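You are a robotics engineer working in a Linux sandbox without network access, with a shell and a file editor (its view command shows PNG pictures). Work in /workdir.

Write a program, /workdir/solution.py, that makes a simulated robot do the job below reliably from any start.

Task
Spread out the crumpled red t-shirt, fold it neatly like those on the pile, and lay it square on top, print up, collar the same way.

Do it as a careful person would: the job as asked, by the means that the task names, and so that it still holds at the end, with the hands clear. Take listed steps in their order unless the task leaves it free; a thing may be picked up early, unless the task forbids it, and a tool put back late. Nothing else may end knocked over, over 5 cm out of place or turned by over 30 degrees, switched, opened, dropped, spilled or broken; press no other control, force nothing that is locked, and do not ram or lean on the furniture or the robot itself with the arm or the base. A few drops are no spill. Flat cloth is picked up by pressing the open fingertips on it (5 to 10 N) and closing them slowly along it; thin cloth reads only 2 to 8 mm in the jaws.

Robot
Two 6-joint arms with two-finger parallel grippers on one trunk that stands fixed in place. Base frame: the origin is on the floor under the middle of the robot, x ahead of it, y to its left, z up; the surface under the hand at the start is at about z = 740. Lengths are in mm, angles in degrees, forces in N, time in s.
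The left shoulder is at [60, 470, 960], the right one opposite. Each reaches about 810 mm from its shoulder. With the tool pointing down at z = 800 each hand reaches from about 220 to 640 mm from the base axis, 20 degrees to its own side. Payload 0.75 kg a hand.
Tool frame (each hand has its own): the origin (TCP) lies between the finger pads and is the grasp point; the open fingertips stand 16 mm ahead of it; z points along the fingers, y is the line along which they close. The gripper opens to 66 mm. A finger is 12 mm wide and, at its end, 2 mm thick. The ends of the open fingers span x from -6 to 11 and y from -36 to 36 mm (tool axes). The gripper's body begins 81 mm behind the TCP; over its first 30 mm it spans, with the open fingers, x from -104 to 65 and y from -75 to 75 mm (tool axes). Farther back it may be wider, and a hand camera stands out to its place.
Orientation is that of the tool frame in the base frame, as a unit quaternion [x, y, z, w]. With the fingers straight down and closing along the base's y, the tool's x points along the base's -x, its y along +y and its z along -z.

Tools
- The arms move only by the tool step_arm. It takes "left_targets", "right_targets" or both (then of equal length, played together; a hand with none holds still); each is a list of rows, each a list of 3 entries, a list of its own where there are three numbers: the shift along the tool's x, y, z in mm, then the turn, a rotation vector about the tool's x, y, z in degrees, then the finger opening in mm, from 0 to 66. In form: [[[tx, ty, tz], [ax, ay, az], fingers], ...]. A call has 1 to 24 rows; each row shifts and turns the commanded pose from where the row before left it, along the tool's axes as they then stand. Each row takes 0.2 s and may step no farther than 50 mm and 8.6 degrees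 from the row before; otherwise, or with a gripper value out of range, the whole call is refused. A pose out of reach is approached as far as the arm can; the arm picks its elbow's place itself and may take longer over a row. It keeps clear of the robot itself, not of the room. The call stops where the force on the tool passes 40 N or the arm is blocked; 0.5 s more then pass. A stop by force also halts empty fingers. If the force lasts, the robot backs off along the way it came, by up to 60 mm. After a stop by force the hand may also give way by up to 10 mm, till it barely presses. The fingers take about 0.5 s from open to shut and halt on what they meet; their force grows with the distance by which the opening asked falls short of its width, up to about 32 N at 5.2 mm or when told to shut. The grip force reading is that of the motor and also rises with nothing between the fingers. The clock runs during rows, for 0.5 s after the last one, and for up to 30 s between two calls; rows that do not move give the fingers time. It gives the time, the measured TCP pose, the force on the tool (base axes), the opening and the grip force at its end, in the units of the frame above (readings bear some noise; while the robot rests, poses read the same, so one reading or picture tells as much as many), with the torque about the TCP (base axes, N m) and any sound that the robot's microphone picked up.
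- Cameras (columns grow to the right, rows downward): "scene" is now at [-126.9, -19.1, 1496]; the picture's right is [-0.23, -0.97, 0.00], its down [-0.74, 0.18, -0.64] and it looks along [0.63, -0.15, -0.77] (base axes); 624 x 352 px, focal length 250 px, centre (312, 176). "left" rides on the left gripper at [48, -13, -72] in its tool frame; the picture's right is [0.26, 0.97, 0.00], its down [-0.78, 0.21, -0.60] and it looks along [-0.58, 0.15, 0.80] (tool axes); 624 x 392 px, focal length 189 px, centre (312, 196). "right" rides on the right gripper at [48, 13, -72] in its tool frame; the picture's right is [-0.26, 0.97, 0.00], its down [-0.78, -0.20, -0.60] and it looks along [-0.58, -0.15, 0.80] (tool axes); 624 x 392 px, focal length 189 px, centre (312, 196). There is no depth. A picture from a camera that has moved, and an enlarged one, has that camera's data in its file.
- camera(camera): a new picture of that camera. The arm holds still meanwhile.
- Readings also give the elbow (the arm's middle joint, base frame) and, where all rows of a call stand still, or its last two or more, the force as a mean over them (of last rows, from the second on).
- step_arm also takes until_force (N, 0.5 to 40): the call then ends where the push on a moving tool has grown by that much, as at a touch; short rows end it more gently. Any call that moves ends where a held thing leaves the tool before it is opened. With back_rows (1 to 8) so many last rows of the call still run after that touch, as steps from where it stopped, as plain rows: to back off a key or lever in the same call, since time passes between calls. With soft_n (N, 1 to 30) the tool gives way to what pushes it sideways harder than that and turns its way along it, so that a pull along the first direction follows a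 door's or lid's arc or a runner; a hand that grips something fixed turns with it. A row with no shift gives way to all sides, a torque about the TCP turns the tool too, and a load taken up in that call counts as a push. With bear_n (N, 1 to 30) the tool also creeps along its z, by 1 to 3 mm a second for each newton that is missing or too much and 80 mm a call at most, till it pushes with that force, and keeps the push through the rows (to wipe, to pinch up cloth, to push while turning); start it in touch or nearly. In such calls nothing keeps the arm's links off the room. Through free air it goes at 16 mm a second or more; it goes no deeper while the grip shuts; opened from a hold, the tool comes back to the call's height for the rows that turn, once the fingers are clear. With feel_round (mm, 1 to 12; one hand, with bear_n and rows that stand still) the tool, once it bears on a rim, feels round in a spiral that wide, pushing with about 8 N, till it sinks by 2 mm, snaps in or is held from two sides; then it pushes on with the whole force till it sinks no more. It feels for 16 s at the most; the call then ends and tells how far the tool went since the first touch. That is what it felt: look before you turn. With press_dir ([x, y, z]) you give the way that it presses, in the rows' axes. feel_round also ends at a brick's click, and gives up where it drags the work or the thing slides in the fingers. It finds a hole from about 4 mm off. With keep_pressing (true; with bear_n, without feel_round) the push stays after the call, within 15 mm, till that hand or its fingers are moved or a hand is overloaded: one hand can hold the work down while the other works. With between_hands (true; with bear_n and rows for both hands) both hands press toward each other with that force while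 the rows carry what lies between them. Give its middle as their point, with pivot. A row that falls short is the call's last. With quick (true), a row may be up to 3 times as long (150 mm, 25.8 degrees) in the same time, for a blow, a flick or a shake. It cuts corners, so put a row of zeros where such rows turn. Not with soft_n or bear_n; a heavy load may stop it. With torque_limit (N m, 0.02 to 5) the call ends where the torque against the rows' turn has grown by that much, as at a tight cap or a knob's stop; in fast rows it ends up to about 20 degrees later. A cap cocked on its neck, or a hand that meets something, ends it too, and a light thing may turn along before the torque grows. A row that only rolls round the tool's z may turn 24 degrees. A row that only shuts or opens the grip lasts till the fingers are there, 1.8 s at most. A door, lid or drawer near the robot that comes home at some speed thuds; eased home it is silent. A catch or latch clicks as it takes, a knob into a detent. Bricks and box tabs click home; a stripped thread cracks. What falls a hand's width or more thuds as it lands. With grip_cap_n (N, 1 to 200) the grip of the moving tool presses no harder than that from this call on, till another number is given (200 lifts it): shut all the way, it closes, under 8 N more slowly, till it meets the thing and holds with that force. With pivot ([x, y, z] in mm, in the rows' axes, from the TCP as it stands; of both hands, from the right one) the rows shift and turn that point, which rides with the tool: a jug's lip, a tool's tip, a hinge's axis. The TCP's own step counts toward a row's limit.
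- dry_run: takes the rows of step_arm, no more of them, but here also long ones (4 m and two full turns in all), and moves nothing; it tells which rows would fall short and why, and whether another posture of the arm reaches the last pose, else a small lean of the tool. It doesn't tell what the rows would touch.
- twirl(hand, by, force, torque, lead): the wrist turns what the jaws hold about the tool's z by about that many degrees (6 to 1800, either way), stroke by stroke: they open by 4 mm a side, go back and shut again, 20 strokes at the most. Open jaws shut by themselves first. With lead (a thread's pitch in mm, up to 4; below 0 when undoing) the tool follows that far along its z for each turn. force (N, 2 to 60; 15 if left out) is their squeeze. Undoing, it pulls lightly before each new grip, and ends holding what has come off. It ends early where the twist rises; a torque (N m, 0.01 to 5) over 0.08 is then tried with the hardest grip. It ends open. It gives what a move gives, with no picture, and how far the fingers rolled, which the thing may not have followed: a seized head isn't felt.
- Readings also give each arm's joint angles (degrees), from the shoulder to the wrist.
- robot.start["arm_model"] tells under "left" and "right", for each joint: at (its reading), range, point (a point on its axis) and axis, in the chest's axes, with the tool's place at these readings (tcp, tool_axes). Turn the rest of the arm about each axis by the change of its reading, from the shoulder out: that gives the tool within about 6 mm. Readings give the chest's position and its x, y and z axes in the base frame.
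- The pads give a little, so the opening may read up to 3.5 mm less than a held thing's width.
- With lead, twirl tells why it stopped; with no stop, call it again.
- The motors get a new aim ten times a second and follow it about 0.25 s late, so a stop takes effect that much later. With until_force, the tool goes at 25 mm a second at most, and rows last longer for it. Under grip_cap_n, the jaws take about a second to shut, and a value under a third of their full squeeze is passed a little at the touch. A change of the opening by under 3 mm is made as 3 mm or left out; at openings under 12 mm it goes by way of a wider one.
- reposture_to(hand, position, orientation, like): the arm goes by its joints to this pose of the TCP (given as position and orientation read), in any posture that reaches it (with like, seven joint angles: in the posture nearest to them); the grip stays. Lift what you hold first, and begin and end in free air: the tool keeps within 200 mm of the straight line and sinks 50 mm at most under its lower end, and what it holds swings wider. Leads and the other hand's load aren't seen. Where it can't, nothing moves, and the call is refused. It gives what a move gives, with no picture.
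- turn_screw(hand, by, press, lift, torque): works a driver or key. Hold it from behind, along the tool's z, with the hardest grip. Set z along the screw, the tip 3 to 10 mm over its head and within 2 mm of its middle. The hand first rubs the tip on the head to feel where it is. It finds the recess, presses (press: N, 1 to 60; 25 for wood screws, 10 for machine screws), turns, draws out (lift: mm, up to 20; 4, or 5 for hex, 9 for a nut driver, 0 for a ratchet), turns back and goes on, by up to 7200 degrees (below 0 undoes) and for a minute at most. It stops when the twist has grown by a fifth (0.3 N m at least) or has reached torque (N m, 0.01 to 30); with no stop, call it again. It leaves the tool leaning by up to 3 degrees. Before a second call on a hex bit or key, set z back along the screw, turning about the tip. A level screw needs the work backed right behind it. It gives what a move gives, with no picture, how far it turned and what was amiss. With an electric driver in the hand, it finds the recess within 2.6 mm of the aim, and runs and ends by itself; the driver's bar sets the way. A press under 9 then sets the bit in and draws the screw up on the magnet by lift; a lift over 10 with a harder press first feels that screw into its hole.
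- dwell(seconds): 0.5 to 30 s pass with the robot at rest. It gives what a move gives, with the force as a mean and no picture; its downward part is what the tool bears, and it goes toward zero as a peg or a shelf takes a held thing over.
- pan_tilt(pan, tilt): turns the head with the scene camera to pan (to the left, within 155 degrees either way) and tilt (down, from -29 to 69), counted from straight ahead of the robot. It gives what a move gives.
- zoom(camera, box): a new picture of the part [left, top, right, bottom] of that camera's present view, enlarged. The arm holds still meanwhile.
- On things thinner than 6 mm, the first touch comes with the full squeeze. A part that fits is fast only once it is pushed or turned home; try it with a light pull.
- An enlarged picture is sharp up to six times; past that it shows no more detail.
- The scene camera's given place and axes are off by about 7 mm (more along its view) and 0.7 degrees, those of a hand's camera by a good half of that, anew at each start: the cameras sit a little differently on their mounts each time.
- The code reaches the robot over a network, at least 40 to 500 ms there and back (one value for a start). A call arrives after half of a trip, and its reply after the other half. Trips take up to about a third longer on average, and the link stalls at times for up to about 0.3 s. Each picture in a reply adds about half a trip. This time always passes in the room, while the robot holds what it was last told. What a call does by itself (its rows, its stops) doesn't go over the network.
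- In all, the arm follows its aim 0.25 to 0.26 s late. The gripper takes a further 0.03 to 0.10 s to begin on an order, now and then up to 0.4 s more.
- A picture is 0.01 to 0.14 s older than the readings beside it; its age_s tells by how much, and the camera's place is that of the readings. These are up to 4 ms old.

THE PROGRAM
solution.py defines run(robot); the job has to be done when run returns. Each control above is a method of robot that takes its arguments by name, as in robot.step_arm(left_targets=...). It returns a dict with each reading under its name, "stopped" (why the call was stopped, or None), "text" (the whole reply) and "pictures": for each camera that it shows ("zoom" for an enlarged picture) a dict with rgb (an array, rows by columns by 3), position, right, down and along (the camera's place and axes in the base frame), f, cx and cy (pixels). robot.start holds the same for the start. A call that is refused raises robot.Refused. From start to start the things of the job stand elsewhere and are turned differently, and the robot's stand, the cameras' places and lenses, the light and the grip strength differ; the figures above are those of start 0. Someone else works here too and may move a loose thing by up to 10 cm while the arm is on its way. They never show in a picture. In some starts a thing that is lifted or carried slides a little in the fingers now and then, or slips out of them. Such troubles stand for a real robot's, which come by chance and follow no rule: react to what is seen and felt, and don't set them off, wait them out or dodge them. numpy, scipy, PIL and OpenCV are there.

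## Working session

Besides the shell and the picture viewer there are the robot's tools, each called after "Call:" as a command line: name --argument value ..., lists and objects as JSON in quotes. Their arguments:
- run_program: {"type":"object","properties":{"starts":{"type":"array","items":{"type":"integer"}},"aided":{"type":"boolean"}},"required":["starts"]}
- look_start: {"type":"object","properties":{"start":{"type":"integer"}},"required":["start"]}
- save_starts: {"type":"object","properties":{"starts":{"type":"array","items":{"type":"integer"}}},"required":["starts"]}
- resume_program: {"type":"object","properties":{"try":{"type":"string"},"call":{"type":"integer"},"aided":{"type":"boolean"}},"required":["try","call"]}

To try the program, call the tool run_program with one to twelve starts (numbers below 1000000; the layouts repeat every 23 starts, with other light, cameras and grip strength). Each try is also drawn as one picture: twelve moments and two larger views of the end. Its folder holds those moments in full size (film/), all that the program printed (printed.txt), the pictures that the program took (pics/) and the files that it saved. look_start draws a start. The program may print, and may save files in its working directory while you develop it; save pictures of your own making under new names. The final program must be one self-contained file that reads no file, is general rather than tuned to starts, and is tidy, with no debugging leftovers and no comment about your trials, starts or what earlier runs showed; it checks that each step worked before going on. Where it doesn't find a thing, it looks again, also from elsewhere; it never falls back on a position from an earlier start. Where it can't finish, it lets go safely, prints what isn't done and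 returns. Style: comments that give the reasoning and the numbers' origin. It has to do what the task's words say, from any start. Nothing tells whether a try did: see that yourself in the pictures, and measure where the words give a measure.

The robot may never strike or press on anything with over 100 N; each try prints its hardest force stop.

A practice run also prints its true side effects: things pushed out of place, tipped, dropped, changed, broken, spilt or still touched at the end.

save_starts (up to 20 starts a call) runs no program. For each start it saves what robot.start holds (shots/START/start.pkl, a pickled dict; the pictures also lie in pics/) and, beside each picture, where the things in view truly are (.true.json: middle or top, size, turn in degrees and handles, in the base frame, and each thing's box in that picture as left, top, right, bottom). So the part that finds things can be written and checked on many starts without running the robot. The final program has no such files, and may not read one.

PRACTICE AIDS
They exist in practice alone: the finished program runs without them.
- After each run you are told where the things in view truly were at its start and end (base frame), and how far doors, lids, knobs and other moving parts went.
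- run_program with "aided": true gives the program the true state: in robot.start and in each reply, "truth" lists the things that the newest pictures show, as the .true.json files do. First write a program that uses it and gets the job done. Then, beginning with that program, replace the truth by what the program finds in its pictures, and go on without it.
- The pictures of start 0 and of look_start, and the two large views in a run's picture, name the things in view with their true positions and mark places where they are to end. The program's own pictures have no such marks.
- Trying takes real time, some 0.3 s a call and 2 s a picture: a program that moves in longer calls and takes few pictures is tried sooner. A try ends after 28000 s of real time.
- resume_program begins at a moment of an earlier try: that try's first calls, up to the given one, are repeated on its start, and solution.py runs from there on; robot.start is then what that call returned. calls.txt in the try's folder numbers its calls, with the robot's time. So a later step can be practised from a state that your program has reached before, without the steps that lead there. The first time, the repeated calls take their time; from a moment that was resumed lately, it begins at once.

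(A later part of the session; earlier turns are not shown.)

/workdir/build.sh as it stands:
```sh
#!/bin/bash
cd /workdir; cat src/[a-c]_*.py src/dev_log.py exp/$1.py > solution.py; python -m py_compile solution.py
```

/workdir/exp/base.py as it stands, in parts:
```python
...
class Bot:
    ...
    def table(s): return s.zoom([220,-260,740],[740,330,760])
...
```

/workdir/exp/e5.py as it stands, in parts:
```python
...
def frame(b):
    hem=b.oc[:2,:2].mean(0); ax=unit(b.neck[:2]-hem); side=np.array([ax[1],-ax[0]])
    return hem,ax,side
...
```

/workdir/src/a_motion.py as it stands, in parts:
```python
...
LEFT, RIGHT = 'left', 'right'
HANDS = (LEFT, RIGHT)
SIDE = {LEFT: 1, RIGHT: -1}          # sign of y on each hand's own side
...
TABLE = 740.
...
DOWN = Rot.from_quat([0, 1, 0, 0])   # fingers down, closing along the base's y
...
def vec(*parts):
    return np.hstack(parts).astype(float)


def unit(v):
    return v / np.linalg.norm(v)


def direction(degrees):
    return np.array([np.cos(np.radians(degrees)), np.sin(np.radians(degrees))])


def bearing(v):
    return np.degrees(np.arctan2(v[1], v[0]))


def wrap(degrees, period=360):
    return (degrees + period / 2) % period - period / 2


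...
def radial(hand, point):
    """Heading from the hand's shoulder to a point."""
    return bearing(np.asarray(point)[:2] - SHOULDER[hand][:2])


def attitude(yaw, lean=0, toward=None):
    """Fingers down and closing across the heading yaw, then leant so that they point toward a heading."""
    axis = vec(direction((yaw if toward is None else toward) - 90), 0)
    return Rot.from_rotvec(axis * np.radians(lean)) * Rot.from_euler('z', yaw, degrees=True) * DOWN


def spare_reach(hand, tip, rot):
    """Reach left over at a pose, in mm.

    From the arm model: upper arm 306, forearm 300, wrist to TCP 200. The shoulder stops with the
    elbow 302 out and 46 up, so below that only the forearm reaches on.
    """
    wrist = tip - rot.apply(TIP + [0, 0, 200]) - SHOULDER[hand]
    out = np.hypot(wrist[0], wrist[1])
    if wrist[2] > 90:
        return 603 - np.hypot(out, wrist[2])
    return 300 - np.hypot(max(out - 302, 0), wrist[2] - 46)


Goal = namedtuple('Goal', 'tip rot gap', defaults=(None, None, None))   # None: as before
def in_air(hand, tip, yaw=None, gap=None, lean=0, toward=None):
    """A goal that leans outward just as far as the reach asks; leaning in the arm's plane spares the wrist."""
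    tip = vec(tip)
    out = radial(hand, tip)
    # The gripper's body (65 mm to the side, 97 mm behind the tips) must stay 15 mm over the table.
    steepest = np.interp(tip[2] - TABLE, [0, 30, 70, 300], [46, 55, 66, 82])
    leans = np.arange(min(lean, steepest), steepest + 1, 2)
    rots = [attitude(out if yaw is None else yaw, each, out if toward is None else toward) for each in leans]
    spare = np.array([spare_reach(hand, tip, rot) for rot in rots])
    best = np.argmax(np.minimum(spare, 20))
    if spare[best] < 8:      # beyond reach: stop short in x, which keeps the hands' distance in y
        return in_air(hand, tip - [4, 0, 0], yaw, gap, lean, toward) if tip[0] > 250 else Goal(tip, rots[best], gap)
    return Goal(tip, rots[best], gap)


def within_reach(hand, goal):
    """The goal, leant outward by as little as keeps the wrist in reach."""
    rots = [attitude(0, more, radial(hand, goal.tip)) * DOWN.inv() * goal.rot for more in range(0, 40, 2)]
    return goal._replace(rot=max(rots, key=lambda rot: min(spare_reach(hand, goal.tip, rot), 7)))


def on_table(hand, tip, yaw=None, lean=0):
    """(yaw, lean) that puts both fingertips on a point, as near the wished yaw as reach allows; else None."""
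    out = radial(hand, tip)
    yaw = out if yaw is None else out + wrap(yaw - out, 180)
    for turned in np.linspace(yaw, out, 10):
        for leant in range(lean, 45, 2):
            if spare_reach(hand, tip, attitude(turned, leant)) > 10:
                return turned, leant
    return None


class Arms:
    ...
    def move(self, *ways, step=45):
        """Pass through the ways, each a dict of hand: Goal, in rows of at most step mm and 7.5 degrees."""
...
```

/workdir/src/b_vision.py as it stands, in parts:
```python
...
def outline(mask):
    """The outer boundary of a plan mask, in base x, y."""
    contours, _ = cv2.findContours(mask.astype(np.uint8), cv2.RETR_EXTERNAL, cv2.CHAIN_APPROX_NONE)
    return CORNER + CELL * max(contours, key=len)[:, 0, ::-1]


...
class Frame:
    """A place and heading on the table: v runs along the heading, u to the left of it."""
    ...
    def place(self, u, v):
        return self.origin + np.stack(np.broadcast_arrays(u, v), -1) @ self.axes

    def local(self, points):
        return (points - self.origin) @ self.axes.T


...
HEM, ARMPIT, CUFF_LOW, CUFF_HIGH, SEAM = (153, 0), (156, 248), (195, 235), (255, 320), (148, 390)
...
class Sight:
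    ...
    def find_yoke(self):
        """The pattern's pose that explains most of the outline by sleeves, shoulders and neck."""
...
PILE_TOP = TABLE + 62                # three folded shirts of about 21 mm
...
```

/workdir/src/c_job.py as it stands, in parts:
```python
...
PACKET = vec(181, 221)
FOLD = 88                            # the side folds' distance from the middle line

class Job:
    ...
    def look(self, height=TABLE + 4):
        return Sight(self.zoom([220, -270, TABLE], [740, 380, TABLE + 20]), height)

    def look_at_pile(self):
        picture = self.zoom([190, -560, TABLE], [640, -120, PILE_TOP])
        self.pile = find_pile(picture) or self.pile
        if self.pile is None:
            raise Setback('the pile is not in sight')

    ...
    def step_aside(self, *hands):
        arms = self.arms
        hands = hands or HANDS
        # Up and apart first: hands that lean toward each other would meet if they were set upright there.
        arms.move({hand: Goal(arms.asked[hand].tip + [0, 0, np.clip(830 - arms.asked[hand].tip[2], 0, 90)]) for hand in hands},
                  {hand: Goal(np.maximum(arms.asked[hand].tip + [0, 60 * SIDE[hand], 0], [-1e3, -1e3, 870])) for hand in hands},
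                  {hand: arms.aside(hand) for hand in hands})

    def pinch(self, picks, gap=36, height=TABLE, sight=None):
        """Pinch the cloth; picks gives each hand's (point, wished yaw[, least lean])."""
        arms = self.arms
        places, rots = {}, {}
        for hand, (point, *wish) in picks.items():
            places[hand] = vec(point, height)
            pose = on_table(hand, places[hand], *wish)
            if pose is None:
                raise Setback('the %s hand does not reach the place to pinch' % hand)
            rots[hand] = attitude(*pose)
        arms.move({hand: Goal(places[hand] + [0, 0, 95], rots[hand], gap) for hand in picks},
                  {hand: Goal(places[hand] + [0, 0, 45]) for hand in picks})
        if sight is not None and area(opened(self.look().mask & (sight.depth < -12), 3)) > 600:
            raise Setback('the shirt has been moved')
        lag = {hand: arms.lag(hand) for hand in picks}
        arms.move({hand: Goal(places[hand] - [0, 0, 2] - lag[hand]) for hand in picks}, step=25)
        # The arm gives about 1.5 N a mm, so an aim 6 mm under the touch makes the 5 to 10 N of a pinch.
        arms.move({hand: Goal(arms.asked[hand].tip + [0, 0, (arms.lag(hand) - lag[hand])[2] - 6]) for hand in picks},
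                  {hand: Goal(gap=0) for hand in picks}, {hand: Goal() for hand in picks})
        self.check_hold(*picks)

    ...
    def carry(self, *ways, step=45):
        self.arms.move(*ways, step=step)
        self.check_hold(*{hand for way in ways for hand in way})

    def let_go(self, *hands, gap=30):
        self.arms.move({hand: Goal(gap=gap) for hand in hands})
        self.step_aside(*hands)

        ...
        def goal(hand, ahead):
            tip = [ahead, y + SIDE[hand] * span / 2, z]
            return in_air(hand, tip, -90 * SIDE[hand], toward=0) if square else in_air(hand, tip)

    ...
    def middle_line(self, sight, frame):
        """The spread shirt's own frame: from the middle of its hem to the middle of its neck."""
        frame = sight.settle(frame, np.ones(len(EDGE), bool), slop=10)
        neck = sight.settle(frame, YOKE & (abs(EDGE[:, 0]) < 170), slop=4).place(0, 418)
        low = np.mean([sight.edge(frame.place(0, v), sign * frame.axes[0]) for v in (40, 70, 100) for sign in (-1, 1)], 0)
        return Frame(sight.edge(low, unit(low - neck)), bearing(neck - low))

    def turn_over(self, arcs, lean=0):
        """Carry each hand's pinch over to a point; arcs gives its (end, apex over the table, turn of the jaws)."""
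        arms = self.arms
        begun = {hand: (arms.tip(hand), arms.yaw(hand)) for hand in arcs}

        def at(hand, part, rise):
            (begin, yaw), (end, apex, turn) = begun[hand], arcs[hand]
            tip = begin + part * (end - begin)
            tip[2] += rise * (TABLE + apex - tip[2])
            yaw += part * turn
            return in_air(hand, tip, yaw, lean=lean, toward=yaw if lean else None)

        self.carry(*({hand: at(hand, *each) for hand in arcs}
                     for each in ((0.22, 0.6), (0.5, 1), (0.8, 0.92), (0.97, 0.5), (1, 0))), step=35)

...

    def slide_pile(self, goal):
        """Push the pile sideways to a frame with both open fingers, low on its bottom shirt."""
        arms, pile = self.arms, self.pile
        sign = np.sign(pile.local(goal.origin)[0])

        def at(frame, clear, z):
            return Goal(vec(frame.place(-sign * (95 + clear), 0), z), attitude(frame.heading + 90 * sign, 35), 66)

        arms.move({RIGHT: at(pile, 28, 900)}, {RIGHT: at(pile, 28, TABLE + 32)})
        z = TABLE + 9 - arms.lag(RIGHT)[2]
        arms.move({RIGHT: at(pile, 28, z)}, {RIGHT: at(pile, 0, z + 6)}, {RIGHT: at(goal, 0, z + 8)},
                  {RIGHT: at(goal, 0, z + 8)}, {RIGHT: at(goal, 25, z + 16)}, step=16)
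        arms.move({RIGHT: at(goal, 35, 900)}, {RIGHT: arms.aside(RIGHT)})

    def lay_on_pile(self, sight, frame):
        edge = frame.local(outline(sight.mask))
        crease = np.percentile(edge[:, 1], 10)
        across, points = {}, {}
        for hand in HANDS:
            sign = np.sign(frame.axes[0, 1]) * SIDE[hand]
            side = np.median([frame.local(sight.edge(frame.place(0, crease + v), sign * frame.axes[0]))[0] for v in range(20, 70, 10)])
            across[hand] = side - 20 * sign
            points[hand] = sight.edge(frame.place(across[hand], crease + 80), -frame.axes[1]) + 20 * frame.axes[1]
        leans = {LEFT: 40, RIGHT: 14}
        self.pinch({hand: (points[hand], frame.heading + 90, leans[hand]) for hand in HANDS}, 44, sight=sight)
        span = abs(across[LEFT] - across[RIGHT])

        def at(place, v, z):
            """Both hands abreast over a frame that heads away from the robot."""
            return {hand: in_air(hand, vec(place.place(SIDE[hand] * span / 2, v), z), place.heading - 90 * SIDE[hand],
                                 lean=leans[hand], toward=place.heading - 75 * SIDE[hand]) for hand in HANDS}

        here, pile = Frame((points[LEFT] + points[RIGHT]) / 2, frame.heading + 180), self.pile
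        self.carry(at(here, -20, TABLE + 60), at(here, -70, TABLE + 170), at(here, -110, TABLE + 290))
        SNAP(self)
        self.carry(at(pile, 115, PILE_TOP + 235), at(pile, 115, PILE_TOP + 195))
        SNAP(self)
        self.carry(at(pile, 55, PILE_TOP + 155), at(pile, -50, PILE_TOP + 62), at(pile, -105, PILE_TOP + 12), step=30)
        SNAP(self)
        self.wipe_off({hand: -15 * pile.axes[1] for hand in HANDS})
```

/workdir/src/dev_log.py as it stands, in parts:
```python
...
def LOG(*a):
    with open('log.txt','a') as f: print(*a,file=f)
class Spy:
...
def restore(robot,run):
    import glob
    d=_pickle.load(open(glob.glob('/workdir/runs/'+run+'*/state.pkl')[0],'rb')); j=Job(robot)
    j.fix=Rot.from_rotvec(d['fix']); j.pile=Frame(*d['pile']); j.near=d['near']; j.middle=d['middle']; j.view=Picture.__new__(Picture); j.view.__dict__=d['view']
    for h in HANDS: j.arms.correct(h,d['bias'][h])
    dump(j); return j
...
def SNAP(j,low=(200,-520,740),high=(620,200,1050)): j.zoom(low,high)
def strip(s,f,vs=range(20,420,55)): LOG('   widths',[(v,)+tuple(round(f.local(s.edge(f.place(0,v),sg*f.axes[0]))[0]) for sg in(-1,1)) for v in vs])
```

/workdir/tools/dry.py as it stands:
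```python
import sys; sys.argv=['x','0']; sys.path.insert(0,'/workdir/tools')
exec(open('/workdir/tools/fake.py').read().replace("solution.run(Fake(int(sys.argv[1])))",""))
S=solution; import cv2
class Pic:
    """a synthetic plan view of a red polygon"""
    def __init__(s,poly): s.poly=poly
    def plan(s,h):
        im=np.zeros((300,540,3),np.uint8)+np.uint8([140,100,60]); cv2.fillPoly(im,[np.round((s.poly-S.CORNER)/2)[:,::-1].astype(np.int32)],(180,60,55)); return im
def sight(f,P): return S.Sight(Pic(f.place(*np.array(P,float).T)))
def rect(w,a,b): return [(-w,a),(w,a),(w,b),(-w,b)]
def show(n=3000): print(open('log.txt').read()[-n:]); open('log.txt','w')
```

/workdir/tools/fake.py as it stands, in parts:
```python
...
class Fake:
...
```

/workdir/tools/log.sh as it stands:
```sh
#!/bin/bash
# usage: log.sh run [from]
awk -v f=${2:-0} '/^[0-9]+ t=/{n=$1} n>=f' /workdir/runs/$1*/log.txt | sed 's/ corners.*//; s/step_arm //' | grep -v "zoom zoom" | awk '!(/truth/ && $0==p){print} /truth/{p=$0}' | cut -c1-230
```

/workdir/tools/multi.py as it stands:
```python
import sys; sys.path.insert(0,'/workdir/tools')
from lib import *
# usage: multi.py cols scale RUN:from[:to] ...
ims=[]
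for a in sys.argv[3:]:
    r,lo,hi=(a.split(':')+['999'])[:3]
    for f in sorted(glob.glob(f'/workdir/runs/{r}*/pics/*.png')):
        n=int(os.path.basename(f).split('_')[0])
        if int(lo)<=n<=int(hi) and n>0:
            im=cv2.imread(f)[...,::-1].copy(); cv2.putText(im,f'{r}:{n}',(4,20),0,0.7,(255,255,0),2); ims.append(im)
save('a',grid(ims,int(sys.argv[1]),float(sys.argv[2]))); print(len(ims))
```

```bash
cd /workdir && python - <<'EOF'
import re
s=open('src/c_job.py').read()
a=s.index('    def turn_over('); b=s.index('    def slide_pile(')
new='''    def strip_line(self, sight, frame):
        """The frame of the shirt once its sides are folded in."""
        top, low = (np.mean([sight.edge(frame.place(0, v), sign * frame.axes[0]) for v in vs for sign in (-1, 1)], 0)
                    for vs in ((300, 330, 360), (60, 100, 140)))
        return Frame(sight.edge(low, unit(low - top)), bearing(top - low))

    def turn_over(self, paths, drop, yaws=None):
        """Carry each hand's pinch along an arc from one point to another, ending drop above the table."""
        begun = {hand: self.arms.yaw(hand) for hand in paths}

        def at(hand, angle):
            (begin, end), part = paths[hand], (1 - np.cos(angle)) / 2
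            # Flatter than a half circle, so that the flap never gets taut and pulls at the rest.
            height = (12 + 0.28 * np.linalg.norm(end - begin)) * np.sin(angle) + drop * angle / np.pi
            tip = vec(begin + part * (end - begin), TABLE + height)
            if yaws is None:
                return in_air(hand, tip, begun[hand])
            yaw = begun[hand] + part * wrap(yaws[hand] - begun[hand])
            return in_air(hand, tip, yaw, lean=32, toward=yaw)

        self.carry(*({hand: at(hand, angle) for hand in paths} for angle in np.linspace(0, np.pi, 7)[1:]), step=35)

    def wipe_off(self, wipes):
        """Let go on the move: the cloth's end stands upright in the jaws, and the trailing finger lays it flat."""
        tips = {hand: self.arms.asked[hand].tip for hand in wipes}
        self.arms.move(*({hand: Goal(tips[hand] + vec(part * wipes[hand], up), gap=24) for hand in wipes}
                         for part, up in ((0.05, 0), (0.2, 0), (0.55, 0), (1, 0), (1.1, 40))))
        self.step_aside(*wipes)

    def fold_sleeves(self, sight, frame):
        signs = {hand: np.sign(frame.axes[0, 1]) * SIDE[hand] for hand in HANDS}
        edge = frame.local(outline(sight.mask))
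        tips = {hand: edge[np.argmax(edge @ [signs[hand], 0.15])] - [20 * signs[hand], 3] for hand in HANDS}
        self.pinch({hand: (frame.place(*tips[hand]), frame.heading) for hand in HANDS}, 40, sight=sight)
        for hand, drop in zip(HANDS, (8, 15)):
            (u, v), outward = tips[hand], signs[hand] * frame.axes[0]
            self.turn_over({hand: (frame.place(u, v), frame.place(signs[hand] * (2 * FOLD + 35) - u, v + 24))}, drop + 14)
            sight = self.look(TABLE + 8)
            fold = np.median([(sight.edge(frame.place(0, each), outward) - frame.origin) @ outward for each in range(330, 385, 10)])
            more = np.clip(2 * (fold - FOLD), 0, 70)
            LOG('fold at', fold, 'more', more); strip(sight,frame)
            self.carry({hand: Goal(self.arms.asked[hand].tip + vec(-more * outward + 4 * frame.axes[1], -14))}, step=25)
            self.wipe_off({hand: -45 * outward})

    def tuck_hem(self, sight, frame):
        """The sleeves' pull leaves narrow flaps at the hem, which would spring open: draw them further in."""
        arms, picks, pulls = self.arms, {}, {}
        for hand in HANDS:
            outward = np.sign(frame.axes[0, 1]) * SIDE[hand] * frame.axes[0]
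            fold = np.median([(sight.edge(frame.place(0, v), outward) - frame.origin) @ outward for v in range(30, 70, 8)])
            across = fold - 0.6 * (HEM[0] - fold)
            picks[hand] = (frame.place(0, 42) + across * outward, frame.heading + 90)
            pulls[hand] = -min(2 * (fold - 76), across - 22) * outward
            LOG('hem fold', fold, 'across', across, 'pull', pulls[hand])
        self.pinch(picks, 36, TABLE + 3, sight=sight)
        tips = {hand: arms.tip(hand) for hand in HANDS}
        self.carry(*({hand: Goal(tips[hand] + vec(part * pulls[hand], up)) for hand in HANDS}
                     for part, up in ((0.1, 26), (0.5, 36), (0.9, 26), (1, 4))))
        SNAP(self,(220,-270,740),(740,380,760))
        self.let_go(*HANDS, gap=20)

    def fold_in_half(self, sight, frame):
        paths = {}
        edge = frame.local(outline(sight.mask))
        crease = np.percentile(edge[:, 1], 97) - PACKET[1]
        for hand in HANDS:
            sign = np.sign(frame.axes[0, 1]) * SIDE[hand]
            u, v = edge[np.argmax(edge @ [sign, -1])] + [-17 * sign, 17]
            while not on_table(hand, vec(frame.place(u, v), TABLE)) and v < 80:
                v += 2
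            paths[hand] = (frame.place(u, v), frame.place(sign * min(abs(u), FOLD - 10), 2 * crease - v + 5))
        self.pinch({hand: (paths[hand][0],) for hand in HANDS}, 44, sight=sight)
        self.turn_over(paths, 20, {hand: frame.heading + 180 - 115 * SIDE[hand] for hand in HANDS})
        self.wipe_off({hand: 32 * frame.axes[1] for hand in HANDS})

'''
open('src/c_job.py','w').write(s[:a]+new+s[b:])
EOF
cat > exp/j4.py <<'EOF'
def run(robot):
    robot=Spy(robot); j=restore(robot,'014_start0'); a=j.arms
    try:
        s=j.look(); f=j.middle_line(s,s.find_yoke()); LOG('frame',f.origin,f.heading)
        j.fold_sleeves(s,f)
        s=j.look(TABLE+8); f=j.strip_line(s,f); strip(s,f)
        j.tuck_hem(s,f)
        s=j.look(TABLE+8); f=j.strip_line(s,f); strip(s,f)
        j.fold_in_half(s,f)
        home=j.pile
        j.slide_pile(Frame([370,-250],-5)); j.look_at_pile(); LOG('pile',j.pile.origin,j.pile.heading)
        s=j.look(TABLE+15); strip(s,f,range(200,420,35))
        j.lay_on_pile(s,f)
        j.look_at_pile()
        j.slide_pile(home)
        j.look_at_pile()
    except Setback as e: print(e)
EOF
./build.sh j4; cat > /tmp/f.py <<'EOF'
exec(open('/workdir/tools/dry.py').read())
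j=S.restore(S.Spy(Fake(0)),'014_start0'); j.step_aside(); f=S.Frame([645,36],-176.6)
s=sight(f,rect(108,0,410)); j.look=lambda *a:s
f=j.strip_line(s,f); j.tuck_hem(s,f)
s=sight(f,rect(78,0,410)); j.fold_in_half(s,f); show(5000)
EOF
cd /tmp && python /tmp/f.py 2>&1 | tail -30
```

```text
reach right [600.   2. 749.] -2
reach right [600.   2. 749.] -2
1 t=2.7 real=0 step_arm step_aside | l [300, 470, 980] F[0, 0, 0] gap 40.0/0 | r [301, -470, 980] F[0, 1, 0] gap 40.0/0
hem fold 108.00000000000001 across 81.00000000000003 pull [  3.62710258 -58.88840401]
hem fold 108.99999999999999 across 82.59999999999998 pull [-3.72546468 60.48537768]
2 t=6.4 real=0 step_arm pinch<tuck_hem | l [599, 114, 788] F[0, 0, 0] gap 36.0/0 | r [610, -49, 788] F[0, 1, 0] gap 36.0/0
3 t=7.5 real=0 step_arm pinch<tuck_hem | l [599, 114, 741] F[0, 0, 0] gap 36.0/0 | r [610, -49, 741] F[0, 1, 0] gap 36.0/0
4 t=8.8 real=0 step_arm pinch<tuck_hem | l [599, 114, 735] F[0, 0, 0] gap 2.3/0 | r [610, -49, 735] F[0, 1, 0] gap 2.3/0
5 t=10.5 real=0 step_arm carry<tuck_hem | l [602, 55, 739] F[0, 0, 0] gap 2.3/0 | r [606, 12, 739] F[0, 1, 0] gap 2.3/0
6 t= real=0 zoom zoom<SNAP
7 t=11.4 real=0 step_arm let_go<tuck_hem | l [602, 55, 739] F[0, 0, 0] gap 20.0/0 | r [606, 12, 739] F[0, 1, 0] gap 20.0/0
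8 t=15.7 real=0 step_arm step_aside<let_go | l [300, 470, 980] F[0, 0, 0] gap 40.0/0 | r [301, -470, 980] F[0, 1, 0] gap 40.0/0
9 t=19.4 real=0 step_arm pinch<fold_in_half | l [624, 96, 785] F[0, 0, 0] gap 44.0/0 | r [623, -25, 785] F[0, 1, 0] gap 44.0/0
10 t=20.5 real=0 step_arm pinch<fold_in_half | l [624, 96, 738] F[0, 0, 0] gap 44.0/0 | r [623, -25, 738] F[0, 1, 0] gap 44.0/0
11 t=21.8 real=0 step_arm pinch<fold_in_half | l [624, 96, 732] F[0, 0, 0] gap 2.3/0 | r [623, -25, 732] F[0, 1, 0] gap 2.3/0
12 t=25.7 real=0 step_arm carry<turn_over | l [277, 74, 760] F[0, 0, 0] gap 2.3/0 | r [295, -45, 760] F[0, 1, 0] gap 2.3/0
13 t=27.4 real=0 step_arm wipe_off<fold_in_half | l [242, 72, 800] F[0, 0, 0] gap 24.0/0 | r [260, -47, 800] F[0, 1, 0] gap 24.0/0
14 t=32.1 real=0 step_arm step_aside<wipe_off | l [300, 470, 980] F[0, 0, 0] gap 40.0/0 | r [301, -470, 980] F[0, 1, 0] gap 40.0/0
```

```bash
cd /workdir && python - <<'EOF'
s=open('src/a_motion.py').read()
old=s[s.index('def within_reach'):s.index('def on_table')]
new='''def within_reach(hand, goal):
    """The goal, leant outward by as little as keeps the wrist in reach; if that won't do, drawn in as well."""
    out = radial(hand, goal.tip)
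    rots = [attitude(0, more, out) * DOWN.inv() * goal.rot for more in range(0, 40, 2)]
    rots = rots[:1] + [rot for rot in rots if lean_of(rot) <= steepest(goal.tip)]
    rot = max(rots, key=lambda each: min(spare_reach(hand, goal.tip, each), 7))
    return Goal(goal.tip - vec(direction(out), 0) * max(5 - spare_reach(hand, goal.tip, rot), 0), rot, goal.gap)


'''
s=s.replace(old,new)
s=s.replace('''    # The gripper's body (65 mm to the side, 97 mm behind the tips) must stay 15 mm over the table.
    steepest = np.interp(tip[2] - TABLE, [0, 30, 70, 300], [46, 55, 66, 82])
    leans = np.arange(min(lean, steepest), steepest + 1, 2)
''','''    leans = np.arange(min(lean, steepest(tip)), steepest(tip) + 1, 2)
''')
s=s.replace('''def spare_reach(''','''def lean_of(rot):
    return np.degrees(np.arccos(np.clip(-rot.apply([0, 0, 1])[2], -1, 1)))


def steepest(tip):
    """The lean at which the gripper's body (65 mm to the side, 97 mm behind the tips) is 15 mm over the table."""
    return np.interp(tip[2] - TABLE, [0, 30, 70, 300], [46, 55, 66, 82])


def spare_reach(''',1)
open('src/a_motion.py','w').write(s)
EOF
./build.sh j4; cd /tmp && python /tmp/f.py 2>&1 | tail -30 | head -9
```

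```text
1 t=2.7 real=0 step_arm step_aside | l [300, 470, 980] F[0, 0, 0] gap 40.0/0 | r [301, -470, 980] F[0, 1, 0] gap 40.0/0
hem fold 108.00000000000001 across 81.00000000000003 pull [  3.62710258 -58.88840401]
hem fold 108.99999999999999 across 82.59999999999998 pull [-3.72546468 60.48537768]
2 t=6.4 real=0 step_arm pinch<tuck_hem | l [599, 114, 788] F[0, 0, 0] gap 36.0/0 | r [610, -49, 788] F[0, 1, 0] gap 36.0/0
3 t=7.5 real=0 step_arm pinch<tuck_hem | l [599, 114, 741] F[0, 0, 0] gap 36.0/0 | r [610, -49, 741] F[0, 1, 0] gap 36.0/0
4 t=8.8 real=0 step_arm pinch<tuck_hem | l [599, 114, 735] F[0, 0, 0] gap 2.3/0 | r [610, -49, 735] F[0, 1, 0] gap 2.3/0
5 t=10.3 real=0 step_arm carry<tuck_hem | l [600, 57, 739] F[0, 0, 0] gap 2.3/0 | r [597, 4, 739] F[0, 1, 0] gap 2.3/0
6 t= real=0 zoom zoom<SNAP
7 t=11.2 real=0 step_arm let_go<tuck_hem | l [600, 57, 739] F[0, 0, 0] gap 20.0/0 | r [596, 3, 739] F[0, 1, 0] gap 20.0/0
```

Call:
resume_program --try "017_start0" --call 44 --aided true

```text
start 0: the program ran to its end; ended at 193 s after 54 calls; force stops 0; side effects: none; picture: runs/026_start0/film.png
truly, at the start (base frame, mm): small red t-shirt middle [394.0, 42.0, 753.0], its own corners (two of the hem, then the upper outer ends) [[438.0, 176.0, 757.0], [318.0, 35.0, 741.0], [571.0, 74.0, 744.0], [424.0, 3.0, 756.0]], the middle of its top edge [422.0, 15.0, 750.0], 35% lying open; folded green t-shirt middle [370.0, -381.0, 792.0], turned -90.0 degrees; folded cream t-shirt middle [378.0, -375.0, 771.0], turned -89.0 degrees; folded green t-shirt middle [370.0, -383.0, 750.0], turned -91.0 degrees
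truly, at the end (base frame, mm): small red t-shirt middle [379.0, -395.0, 806.0], its own corners (two of the hem, then the upper outer ends) [[442.0, -304.0, 774.0], [401.0, -526.0, 785.0], [434.0, -398.0, 803.0], [471.0, -313.0, 760.0]], the middle of its top edge [492.0, -435.0, 781.0], 36% lying open; folded green t-shirt middle [370.0, -406.0, 792.0], turned -90.0 degrees; folded cream t-shirt middle [377.0, -401.0, 771.0], turned -90.0 degrees; folded green t-shirt middle [374.0, -399.0, 750.0], turned -89.0 degrees; low laundry basket middle [640.0, 470.0, 777.0], turned -87.0 degrees
```

```bash
cd /workdir; tools/log.sh 026 | grep -v truth | cut -c1-170; python tools/multi.py 4 0.64 026:73
```

```text
frame [644.80585573  35.60206685] -176.62517432368182
2 t=75.6 real=5 pinch<fold_sleeves | l [339, 240, 797] F[1, -2, 3] gap 40.0/0 | r [346, -212, 798] F[2, 1, 4] gap 40.2/0
4 t=77.3 real=5 pinch<fold_sleeves | l [331, 237, 743] F[0, 2, 22] gap 40.3/1 | r [341, -208, 743] F[1, -1, 14] gap 39.7/0
5 t=83.4 real=52 pinch<fold_sleeves | l [332, 235, 743] F[0, 2, 22] gap 4.1/7 | r [341, -205, 742] F[-1, -1, 17] gap 1.7/32
6 t=86.6 real=28 carry<turn_over | l [330, 14, 767] F[-5, 11, 2] gap 3.4/5
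fold at 93.99999999999997 more 11.999999999999943
   widths [(20, -104, 153), (75, 0, 158), (130, 0, 158), (185, -98, 159), (240, -93, 164), (295, -94, 225), (350, -96, 233), (405, -84, 103)]
8 t=87.8 real=9 carry<fold_sleeves | l [327, 1, 753] F[-6, 11, 3] gap 3.4/6
9 t=89.7 real=14 wipe_off<fold_sleeves | l [331, -49, 788] F[-7, 16, 0] gap 24.4/0
10 t=93.2 real=39 step_aside<wipe_off | l [303, 470, 981] F[4, 0, -4] gap 40.4/0
11 t=96.3 real=28 carry<turn_over | r [310, 23, 775] F[-5, -11, 1] gap 1.7/32
fold at 115.00000000000003 more 54.00000000000006
   widths [(20, 0, 0), (75, 0, 0), (130, 0, 0), (185, 0, 0), (240, 0, 110), (295, -90, 111), (350, -92, 116), (405, -83, 101)]
13 t=98.0 real=14 carry<fold_sleeves | r [304, 77, 758] F[-6, -17, 2] gap 1.7/32
14 t=99.8 real=14 wipe_off<fold_sleeves | r [302, 128, 796] F[-6, -16, 0] gap 23.8/0
15 t=103.7 real=8 step_aside<wipe_off | r [301, -469, 981] F[1, 0, -6] gap 39.7/0
   widths [(20, -96, 106), (75, -100, 99), (130, -95, 95), (185, -93, 88), (240, -90, 88), (295, -92, 92), (350, -94, 93), (405, 0, 67)]
hem fold 101.0 across 69.8 pull [  3.81578754 -47.64745288]
hem fold 101.99999999999999 across 71.39999999999998 pull [-3.94351264 49.2423467 ]
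17 t=107.9 real=5 pinch<tuck_hem | l [598, 115, 803] F[0, 1, 3] gap 36.4/0 | r [605, -43, 798] F[-12, -7, 3] gap 35.8/0
19 t=109.6 real=6 pinch<tuck_hem | l [589, 106, 747] F[6, -2, 8] gap 36.4/0 | r [604, -33, 754] F[-11, -7, 10] gap 35.6/0
20 t=115.7 real=70 pinch<tuck_hem | l [589, 103, 747] F[-2, 3, 8] gap 3.7/12 | r [603, -32, 754] F[0, 0, 6] gap 2.9/6
21 t=117.5 real=20 carry<tuck_hem | l [608, 63, 764] F[2, -1, 3] gap 3.5/11 | r [609, 8, 772] F[3, 2, 3] gap 2.5/5
23 t=119.0 real=11 let_go<tuck_hem | l [606, 64, 761] F[-16, 9, 4] gap 19.4/0 | r [608, 8, 770] F[4, 1, 2] gap 19.4/0
24 t=123.1 real=16 step_aside<let_go | l [305, 469, 984] F[8, -1, 1] gap 39.5/0 | r [304, -470, 984] F[7, 0, 2] gap 39.5/0
   widths [(20, -79, 64), (75, -85, 82), (130, -89, 92), (185, -87, 92), (240, -87, 94), (295, -90, 94), (350, -94, 94), (405, -51, 80)]
26 t=127.5 real=6 pinch<fold_in_half | l [645, 97, 795] F[-12, 8, 3] gap 44.5/0 | r [617, -14, 795] F[-3, -2, 2] gap 43.4/0
28 t=129.2 real=7 pinch<fold_in_half | l [642, 87, 749] F[-1, 2, 6] gap 44.4/0 | r [614, -2, 754] F[-7, -8, 10] gap 43.4/0
29 t=135.3 real=66 pinch<fold_in_half | l [639, 83, 749] F[3, -3, 7] gap 3.6/32 | r [610, 2, 753] F[5, 5, 4] gap 7.0/9
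30 t=139.0 real=44 carry<turn_over | l [322, 77, 770] F[2, -1, 3] gap 3.4/31 | r [357, -18, 773] F[2, 2, 4] gap 6.2/7
31 t=140.7 real=21 wipe_off<fold_in_half | l [282, 79, 791] F[5, -6, -5] gap 24.2/0 | r [317, -22, 790] F[6, 7, -5] gap 24.2/0
32 t=145.3 real=10 step_aside<wipe_off | l [299, 469, 987] F[-6, 0, -3] gap 40.3/0 | r [299, -470, 982] F[-1, 0, -4] gap 40.3/0
33 t=149.4 real=5 slide_pile<_run_code | r [392, -515, 784] F[1, -2, 2] gap 66.0/0
34 t=153.5 real=10 slide_pile<_run_code | r [366, -371, 756] F[6, 0, -6] gap 66.0/0
35 t=157.6 real=5 slide_pile<_run_code | r [300, -473, 981] F[-1, -1, -4] gap 40.0/0
pile [ 367.17329966 -256.48343258] 3.4895529747009277
   widths [(200, -85, 95), (235, -89, 100), (270, -93, 99), (305, -98, 95), (340, -93, 94), (375, -93, 93), (410, -73, 85)]
38 t=162.1 real=5 pinch<lay_on_pile | l [451, 102, 795] F[-6, 4, 3] gap 44.3/0 | r [463, -60, 798] F[2, 1, 2] gap 44.0/0
40 t=163.7 real=9 pinch<lay_on_pile | l [450, 91, 750] F[-6, 7, 15] gap 44.6/1 | r [456, -51, 747] F[3, 0, 12] gap 44.2/0
41 t=165.2 real=15 pinch<lay_on_pile | l [450, 89, 750] F[2, -1, 8] gap 2.3/32 | r [454, -50, 745] F[3, 2, 8] gap 4.3/32
42 t=167.6 real=30 carry<lay_on_pile | l [340, 93, 1020] F[0, 0, -4] gap 2.2/32 | r [347, -61, 1017] F[0, 0, -4] gap 4.2/32
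44 t=170.3 real=29 carry<lay_on_pile | l [488, -171, 999] F[-10, 10, 1] gap 2.2/32 | r [489, -329, 1011] F[1, 1, 3] gap 4.2/32
46 t=173.6 real=42 carry<lay_on_pile | l [281, -185, 814] F[5, -8, 4] gap 2.2/32 | r [275, -340, 820] F[7, 3, -3] gap 4.3/32
48 t=175.8 real=32 wipe_off<lay_on_pile | l [255, -180, 819] F[1, 0, -5] gap 24.1/0 | r [253, -343, 854] F[-1, -1, -5] gap 24.2/0
49 t=179.9 real=27 step_aside<wipe_off | l [299, 467, 986] F[-6, 0, -3] gap 40.1/0 | r [299, -471, 985] F[-7, 1, -4] gap 40.3/0
51 t=184.2 real=9 slide_pile<_run_code | r [370, -136, 784] F[1, 2, 2] gap 66.0/0
52 t=188.3 real=74 slide_pile<_run_code | r [376, -278, 754] F[-3, -4, -2] gap 66.0/0
53 t=192.5 real=17 slide_pile<_run_code | r [299, -472, 980] F[0, 0, -6] gap 40.0/0
14
```

View /workdir/view/a.png

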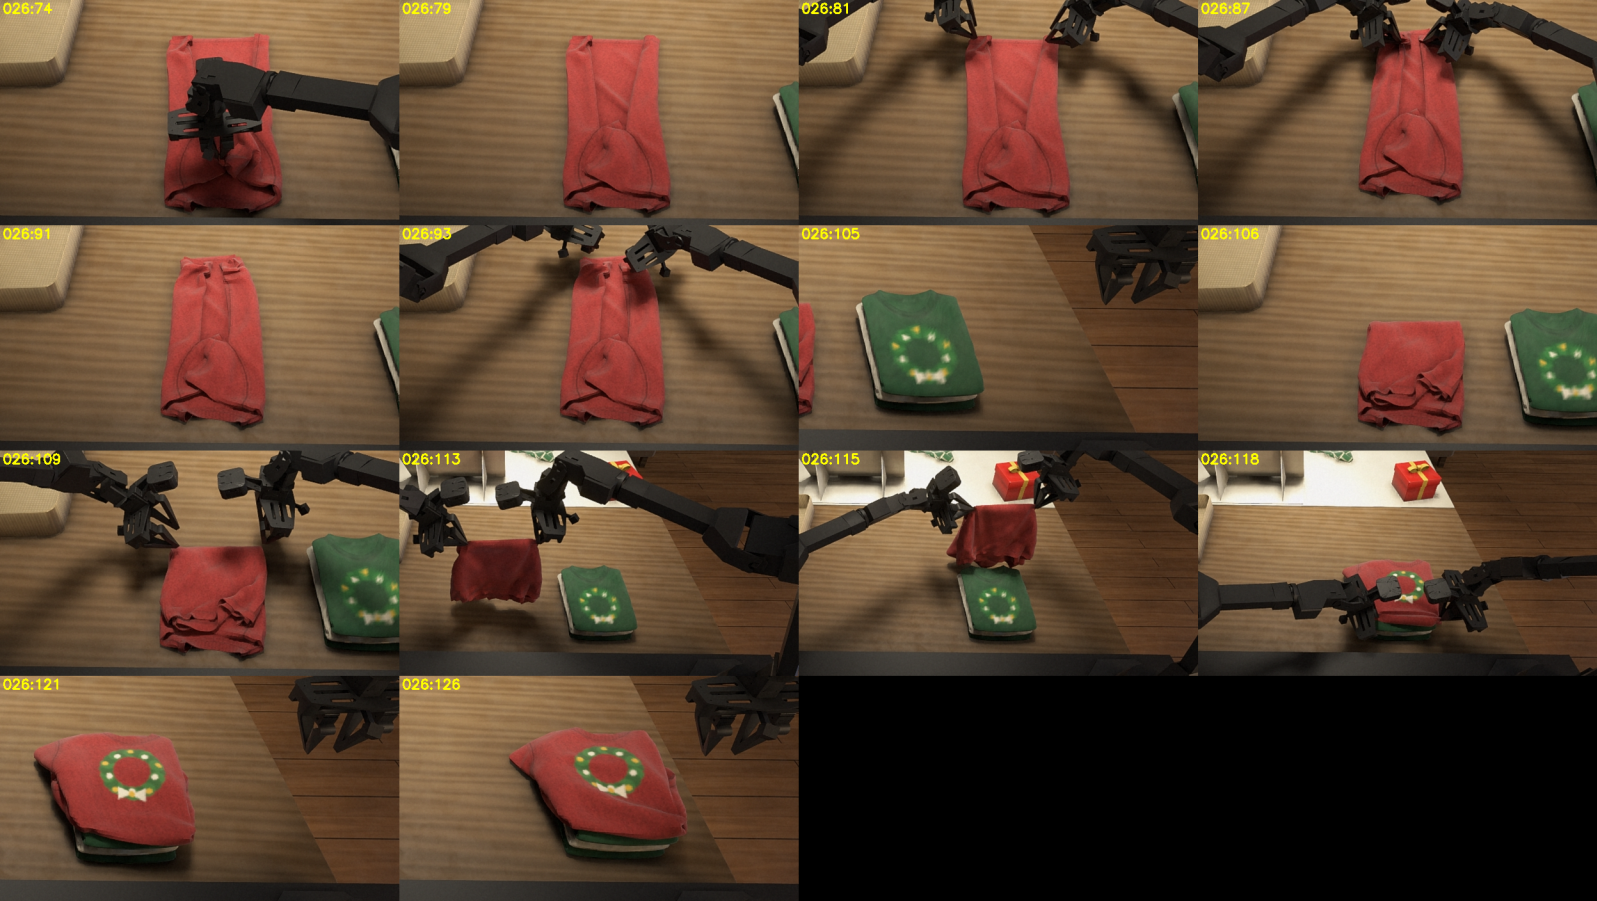

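```bash
cd /workdir; cp src/c_job.py exp/c_job_026.py; python - <<'EOF'
s=open('src/c_job.py').read()
s=s.replace('''    def pinch(self, picks, gap=36, height=TABLE, sight=None):''','''    def pinch(self, picks, gap=36, height=TABLE, sight=None, tilt=0):''')
s=s.replace('''            rots[hand] = attitude(*pose)
''','''            rots[hand] = attitude(*pose) * Rot.from_euler('x', tilt * SIDE[hand], degrees=True)
''')
s=s.replace("(2 * FOLD + 35) - u","(2 * FOLD + 22) - u")
a=s.index('    def fold_in_half('); b=s.index('    def slide_pile(')
s=s[:a]+'''    def fold_in_half(self, sight, frame):
        paths = {}
        edge = frame.local(outline(sight.mask))
        top = np.mean([frame.local(sight.edge(frame.place(u, 330), frame.axes[1]))[1] for u in (-72, 72)])
        for hand in HANDS:
            sign = np.sign(frame.axes[0, 1]) * SIDE[hand]
            u, v = edge[np.argmax(edge @ [sign, -1])] + [-17 * sign, 17]
            while not on_table(hand, vec(frame.place(u, v), TABLE)) and v < 80:
                v += 2
            paths[hand] = (frame.place(u, v), frame.place(sign * min(abs(u), FOLD - 18), top - 8 - max(v - 12, 0)))
        LOG('top', top, paths)
        self.pinch({hand: (paths[hand][0],) for hand in HANDS}, 44, sight=sight)
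        self.turn_over(paths, 20, {hand: frame.heading + 180 - 122 * SIDE[hand] for hand in HANDS})
        self.wipe_off({hand: 26 * frame.axes[1] for hand in HANDS})

'''+s[b:]
s=s.replace("-sign * (95 + clear)","-sign * (102 + clear)")
a=s.index('    def lay_on_pile(')
s=s[:a]+'''    def lay_on_pile(self, sight, frame):
        across, points = {}, {}
        for hand in HANDS:
            sign = np.sign(frame.axes[0, 1]) * SIDE[hand]
            side = np.median([frame.local(sight.edge(frame.place(0, v), sign * frame.axes[0]))[0] for v in range(260, 390, 10)])
            across[hand] = side - 22 * sign
            points[hand] = sight.edge(frame.place(across[hand], 330), frame.axes[1]) - 21 * frame.axes[1]
        leans = {LEFT: 36, RIGHT: 14}
        self.pinch({hand: (points[hand], frame.heading - 115 * SIDE[hand], leans[hand]) for hand in HANDS}, 52, sight=sight, tilt=TILT)
        span = abs(across[LEFT] - across[RIGHT]) + 4

        def at(place, v, z, yaw=90):
            """Both hands abreast over a frame that heads away from the robot."""
            return {hand: in_air(hand, vec(place.place(SIDE[hand] * span / 2, v), z), place.heading - yaw * SIDE[hand],
                                 lean=leans[hand], toward=place.heading - (yaw - 15) * SIDE[hand]) for hand in HANDS}

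        here, pile = Frame((points[LEFT] + points[RIGHT]) / 2, frame.heading + 180), self.pile
        self.carry(at(here, 20, TABLE + 65, 115), at(here, 70, TABLE + 150, 100), at(here, 110, TABLE + 280))
        SNAP(self)
        self.carry(at(pile, -118, PILE_TOP + 225), at(pile, -118, PILE_TOP + 188))
        SNAP(self)
        self.carry(at(pile, -108, PILE_TOP + 166), at(pile, -50, PILE_TOP + 130, 85), at(pile, 20, PILE_TOP + 70, 80),
                   at(pile, 78, PILE_TOP + 16, 75), step=30)
        SNAP(self)
        self.wipe_off({hand: 30 * pile.axes[1] for hand in HANDS})
'''
s=s.replace("FOLD = 88 ","TILT = 8\nFOLD = 88 ")
open('src/c_job.py','w').write(s)
EOF
cat > exp/j4.py <<'EOF'
def run(robot):
    robot=Spy(robot); j=restore(robot,'014_start0'); a=j.arms
    try:
        s=j.look(); f=j.middle_line(s,s.find_yoke()); LOG('frame',f.origin,f.heading)
        j.fold_sleeves(s,f)
        s=j.look(TABLE+8); f=j.strip_line(s,f); strip(s,f)
        j.fold_in_half(s,f)
        home=j.pile
        j.slide_pile(Frame([370,-225],-5)); j.look_at_pile(); LOG('pile',j.pile.origin,j.pile.heading)
        s=j.look(TABLE+12); strip(s,f,range(200,420,35))
        j.lay_on_pile(s,f)
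        j.look_at_pile()
        j.slide_pile(home)
        j.look_at_pile()
    except Setback as e: print(e)
EOF
./build.sh j4; cat > /tmp/f.py <<'EOF'
exec(open('/workdir/tools/dry.py').read())
j=S.restore(S.Spy(Fake(0)),'014_start0'); j.step_aside(); f=S.Frame([640,40],-176.6)
s=sight(f,rect(98,0,405)); j.look=lambda *a:s
j.fold_in_half(s,f); j.pile=S.Frame([367,-232],4)
s=sight(f,rect(92,195,405)); 
op=j.check_hold
def ch(*h):
    for k in h:
        r=j.arms.asked[k].rot; t=j.arms.asked[k].tip
        box=np.array([t+r.apply([x,y,z]) for x in(-104,65) for y in(-75,75) for z in (-96,-126)])
        print(k,t.round(),'fingers',[(t+r.apply([0,y,0])).round().tolist() for y in(-26,26)],'box x',box[:,0].min().round(),'z at that',box[box[:,0].argmin(),2].round(),'low',box[box[:,2].argmin()].round(), 'lean',S.lean_of(r).round())
j.check_hold=ch
j.lay_on_pile(s,f); show(5000)
EOF
cd /tmp && python /tmp/f.py 2>&1 | tail -32
```

```text
left [252.  88. 732.] fingers [[229.0, 100.0, 735.0], [276.0, 77.0, 729.0]] box x 188.0 z at that 878.0 low [372. 151. 762.] lean 37.0
right [261. -54. 732.] fingers [[283.0, -41.0, 728.0], [239.0, -67.0, 736.0]] box x 171.0 z at that 860.0 low [378. -85. 798.] lean 16.0
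left [ 362.   97. 1020.] fingers [[337.0, 94.0, 1016.0], [388.0, 99.0, 1024.0]] box x 265.0 z at that 1074.0 low [ 271.  196. 1049.] lean 36.0
right [ 371.  -49. 1020.] fingers [[397.0, -48.0, 1022.0], [345.0, -50.0, 1018.0]] box x 283.0 z at that 1162.0 low [ 296. -139. 1093.] lean 14.0
left [ 244. -167.  990.] fingers [[219.0, -170.0, 986.0], [270.0, -164.0, 994.0]] box x 146.0 z at that 1044.0 low [ 152.  -69. 1019.] lean 36.0
right [ 254. -313.  990.] fingers [[280.0, -311.0, 992.0], [228.0, -315.0, 988.0]] box x 166.0 z at that 1132.0 low [ 180. -404. 1063.] lean 14.0
left [ 440. -154.  818.] fingers [[416.0, -164.0, 813.0], [463.0, -144.0, 823.0]] box x 311.0 z at that 846.0 low [323. -80. 826.] lean 46.0
right [ 450. -299.  818.] fingers [[475.0, -305.0, 820.0], [424.0, -294.0, 816.0]] box x 352.0 z at that 920.0 low [ 355. -368.  891.] lean 14.0
1 t=2.7 real=0 step_arm step_aside | l [300, 470, 980] F[0, 0, 0] gap 40.0/0 | r [301, -470, 980] F[0, 1, 0] gap 40.0/0
top 405.00000000000006 {'left': (array([616.03813128, 120.02171457]), array([246.70860889,  86.75761528])), 'right': (array([628.02171457, -40.03813128]), array([252.54592756, -53.14244269]))}
2 t=6.4 real=0 step_arm pinch<fold_in_half | l [616, 120, 785] F[0, 0, 0] gap 44.0/0 | r [629, -40, 785] F[0, 1, 0] gap 44.0/0
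3 t=7.5 real=0 step_arm pinch<fold_in_half | l [616, 120, 738] F[0, 0, 0] gap 44.0/0 | r [629, -40, 738] F[0, 1, 0] gap 44.0/0
4 t=8.8 real=0 step_arm pinch<fold_in_half | l [616, 120, 732] F[0, 0, 0] gap 2.3/0 | r [629, -40, 732] F[0, 1, 0] gap 2.3/0
5 t=12.9 real=0 step_arm carry<turn_over | l [246, 87, 760] F[0, 0, 0] gap 2.3/0 | r [253, -53, 760] F[0, 1, 0] gap 2.3/0
6 t=14.6 real=0 step_arm wipe_off<fold_in_half | l [218, 85, 800] F[0, 0, 0] gap 24.0/0 | r [225, -55, 800] F[0, 1, 0] gap 24.0/0
7 t=19.5 real=0 step_arm step_aside<wipe_off | l [300, 470, 980] F[0, 0, 0] gap 40.0/0 | r [301, -470, 980] F[0, 1, 0] gap 40.0/0
8 t=24.0 real=0 step_arm pinch<lay_on_pile | l [252, 88, 785] F[0, 0, 0] gap 52.0/0 | r [262, -54, 785] F[0, 1, 0] gap 52.0/0
9 t=25.1 real=0 step_arm pinch<lay_on_pile | l [252, 88, 738] F[0, 0, 0] gap 52.0/0 | r [262, -54, 738] F[0, 1, 0] gap 52.0/0
10 t=26.4 real=0 step_arm pinch<lay_on_pile | l [252, 88, 732] F[0, 0, 0] gap 2.3/0 | r [262, -54, 732] F[0, 1, 0] gap 2.3/0
11 t=29.1 real=0 step_arm carry<lay_on_pile | l [362, 96, 1020] F[0, 0, 0] gap 2.3/0 | r [371, -49, 1020] F[0, 1, 0] gap 2.3/0
12 t= real=0 zoom zoom<SNAP
13 t=31.4 real=0 step_arm carry<lay_on_pile | l [244, -168, 990] F[0, 0, 0] gap 2.3/0 | r [255, -313, 990] F[0, 1, 0] gap 2.3/0
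14 t= real=0 zoom zoom<SNAP
15 t=34.3 real=0 step_arm carry<lay_on_pile | l [439, -154, 818] F[0, 0, 0] gap 2.3/0 | r [451, -299, 818] F[0, 1, 0] gap 2.3/0
16 t= real=0 zoom zoom<SNAP
17 t=36.0 real=0 step_arm wipe_off<lay_on_pile | l [472, -152, 858] F[0, 0, 0] gap 24.0/0 | r [483, -297, 858] F[0, 1, 0] gap 24.0/0
18 t=40.1 real=0 step_arm step_aside<wipe_off | l [300, 470, 980] F[0, 0, 0] gap 40.0/0 | r [301, -470, 980] F[0, 1, 0] gap 40.0/0
```

```bash
cd /workdir && sed -i 's/^TILT = 8/TILT = -8/' src/c_job.py && ./build.sh j4 && cd /tmp && python /tmp/f.py 2>&1 | head -2
```

```text
left [252.  88. 732.] fingers [[228.0, 96.0, 729.0], [277.0, 81.0, 735.0]] box x 158.0 z at that 862.0 low [209. 216. 762.] lean 37.0
right [261. -54. 732.] fingers [[284.0, -42.0, 736.0], [238.0, -65.0, 728.0]] box x 145.0 z at that 868.0 low [ 224. -169.  798.] lean 16.0
```

Call:
resume_program --try "017_start0" --call 44 --aided true

```text
start 0: the program ran to its end; ended at 142 s after 31 calls; force stops 1, the hardest at 40 N; side effects: tee pile was pushed out of place; holiday tee is still touched; picture: runs/027_start0/film.png
truly, at the start (base frame, mm): small red t-shirt middle [394.0, 42.0, 753.0], its own corners (two of the hem, then the upper outer ends) [[438.0, 176.0, 757.0], [318.0, 35.0, 741.0], [571.0, 74.0, 744.0], [424.0, 3.0, 756.0]], the middle of its top edge [422.0, 15.0, 750.0], 35% lying open; folded green t-shirt middle [370.0, -381.0, 792.0], turned -90.0 degrees; folded cream t-shirt middle [378.0, -375.0, 771.0], turned -89.0 degrees; folded green t-shirt middle [370.0, -383.0, 750.0], turned -91.0 degrees
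truly, at the end (base frame, mm): small red t-shirt middle [338.0, 20.0, 753.0], its own corners (two of the hem, then the upper outer ends) [[258.0, 86.0, 768.0], [250.0, -77.0, 742.0], [301.0, 70.0, 750.0], [333.0, -3.0, 752.0]], the middle of its top edge [240.0, 30.0, 742.0], 28% lying open; folded cream t-shirt middle [373.0, -224.0, 771.0], turned -88.0 degrees; folded green t-shirt middle [367.0, -229.0, 750.0], turned -90.0 degrees; folded green t-shirt middle [365.0, -232.0, 792.0], turned -89.0 degrees
a move ended early: stopped in row 3 (right hand): the force on the tool passed its limit at 40 N (the readings are from after the stop); the commanded pose is now the measured one
```

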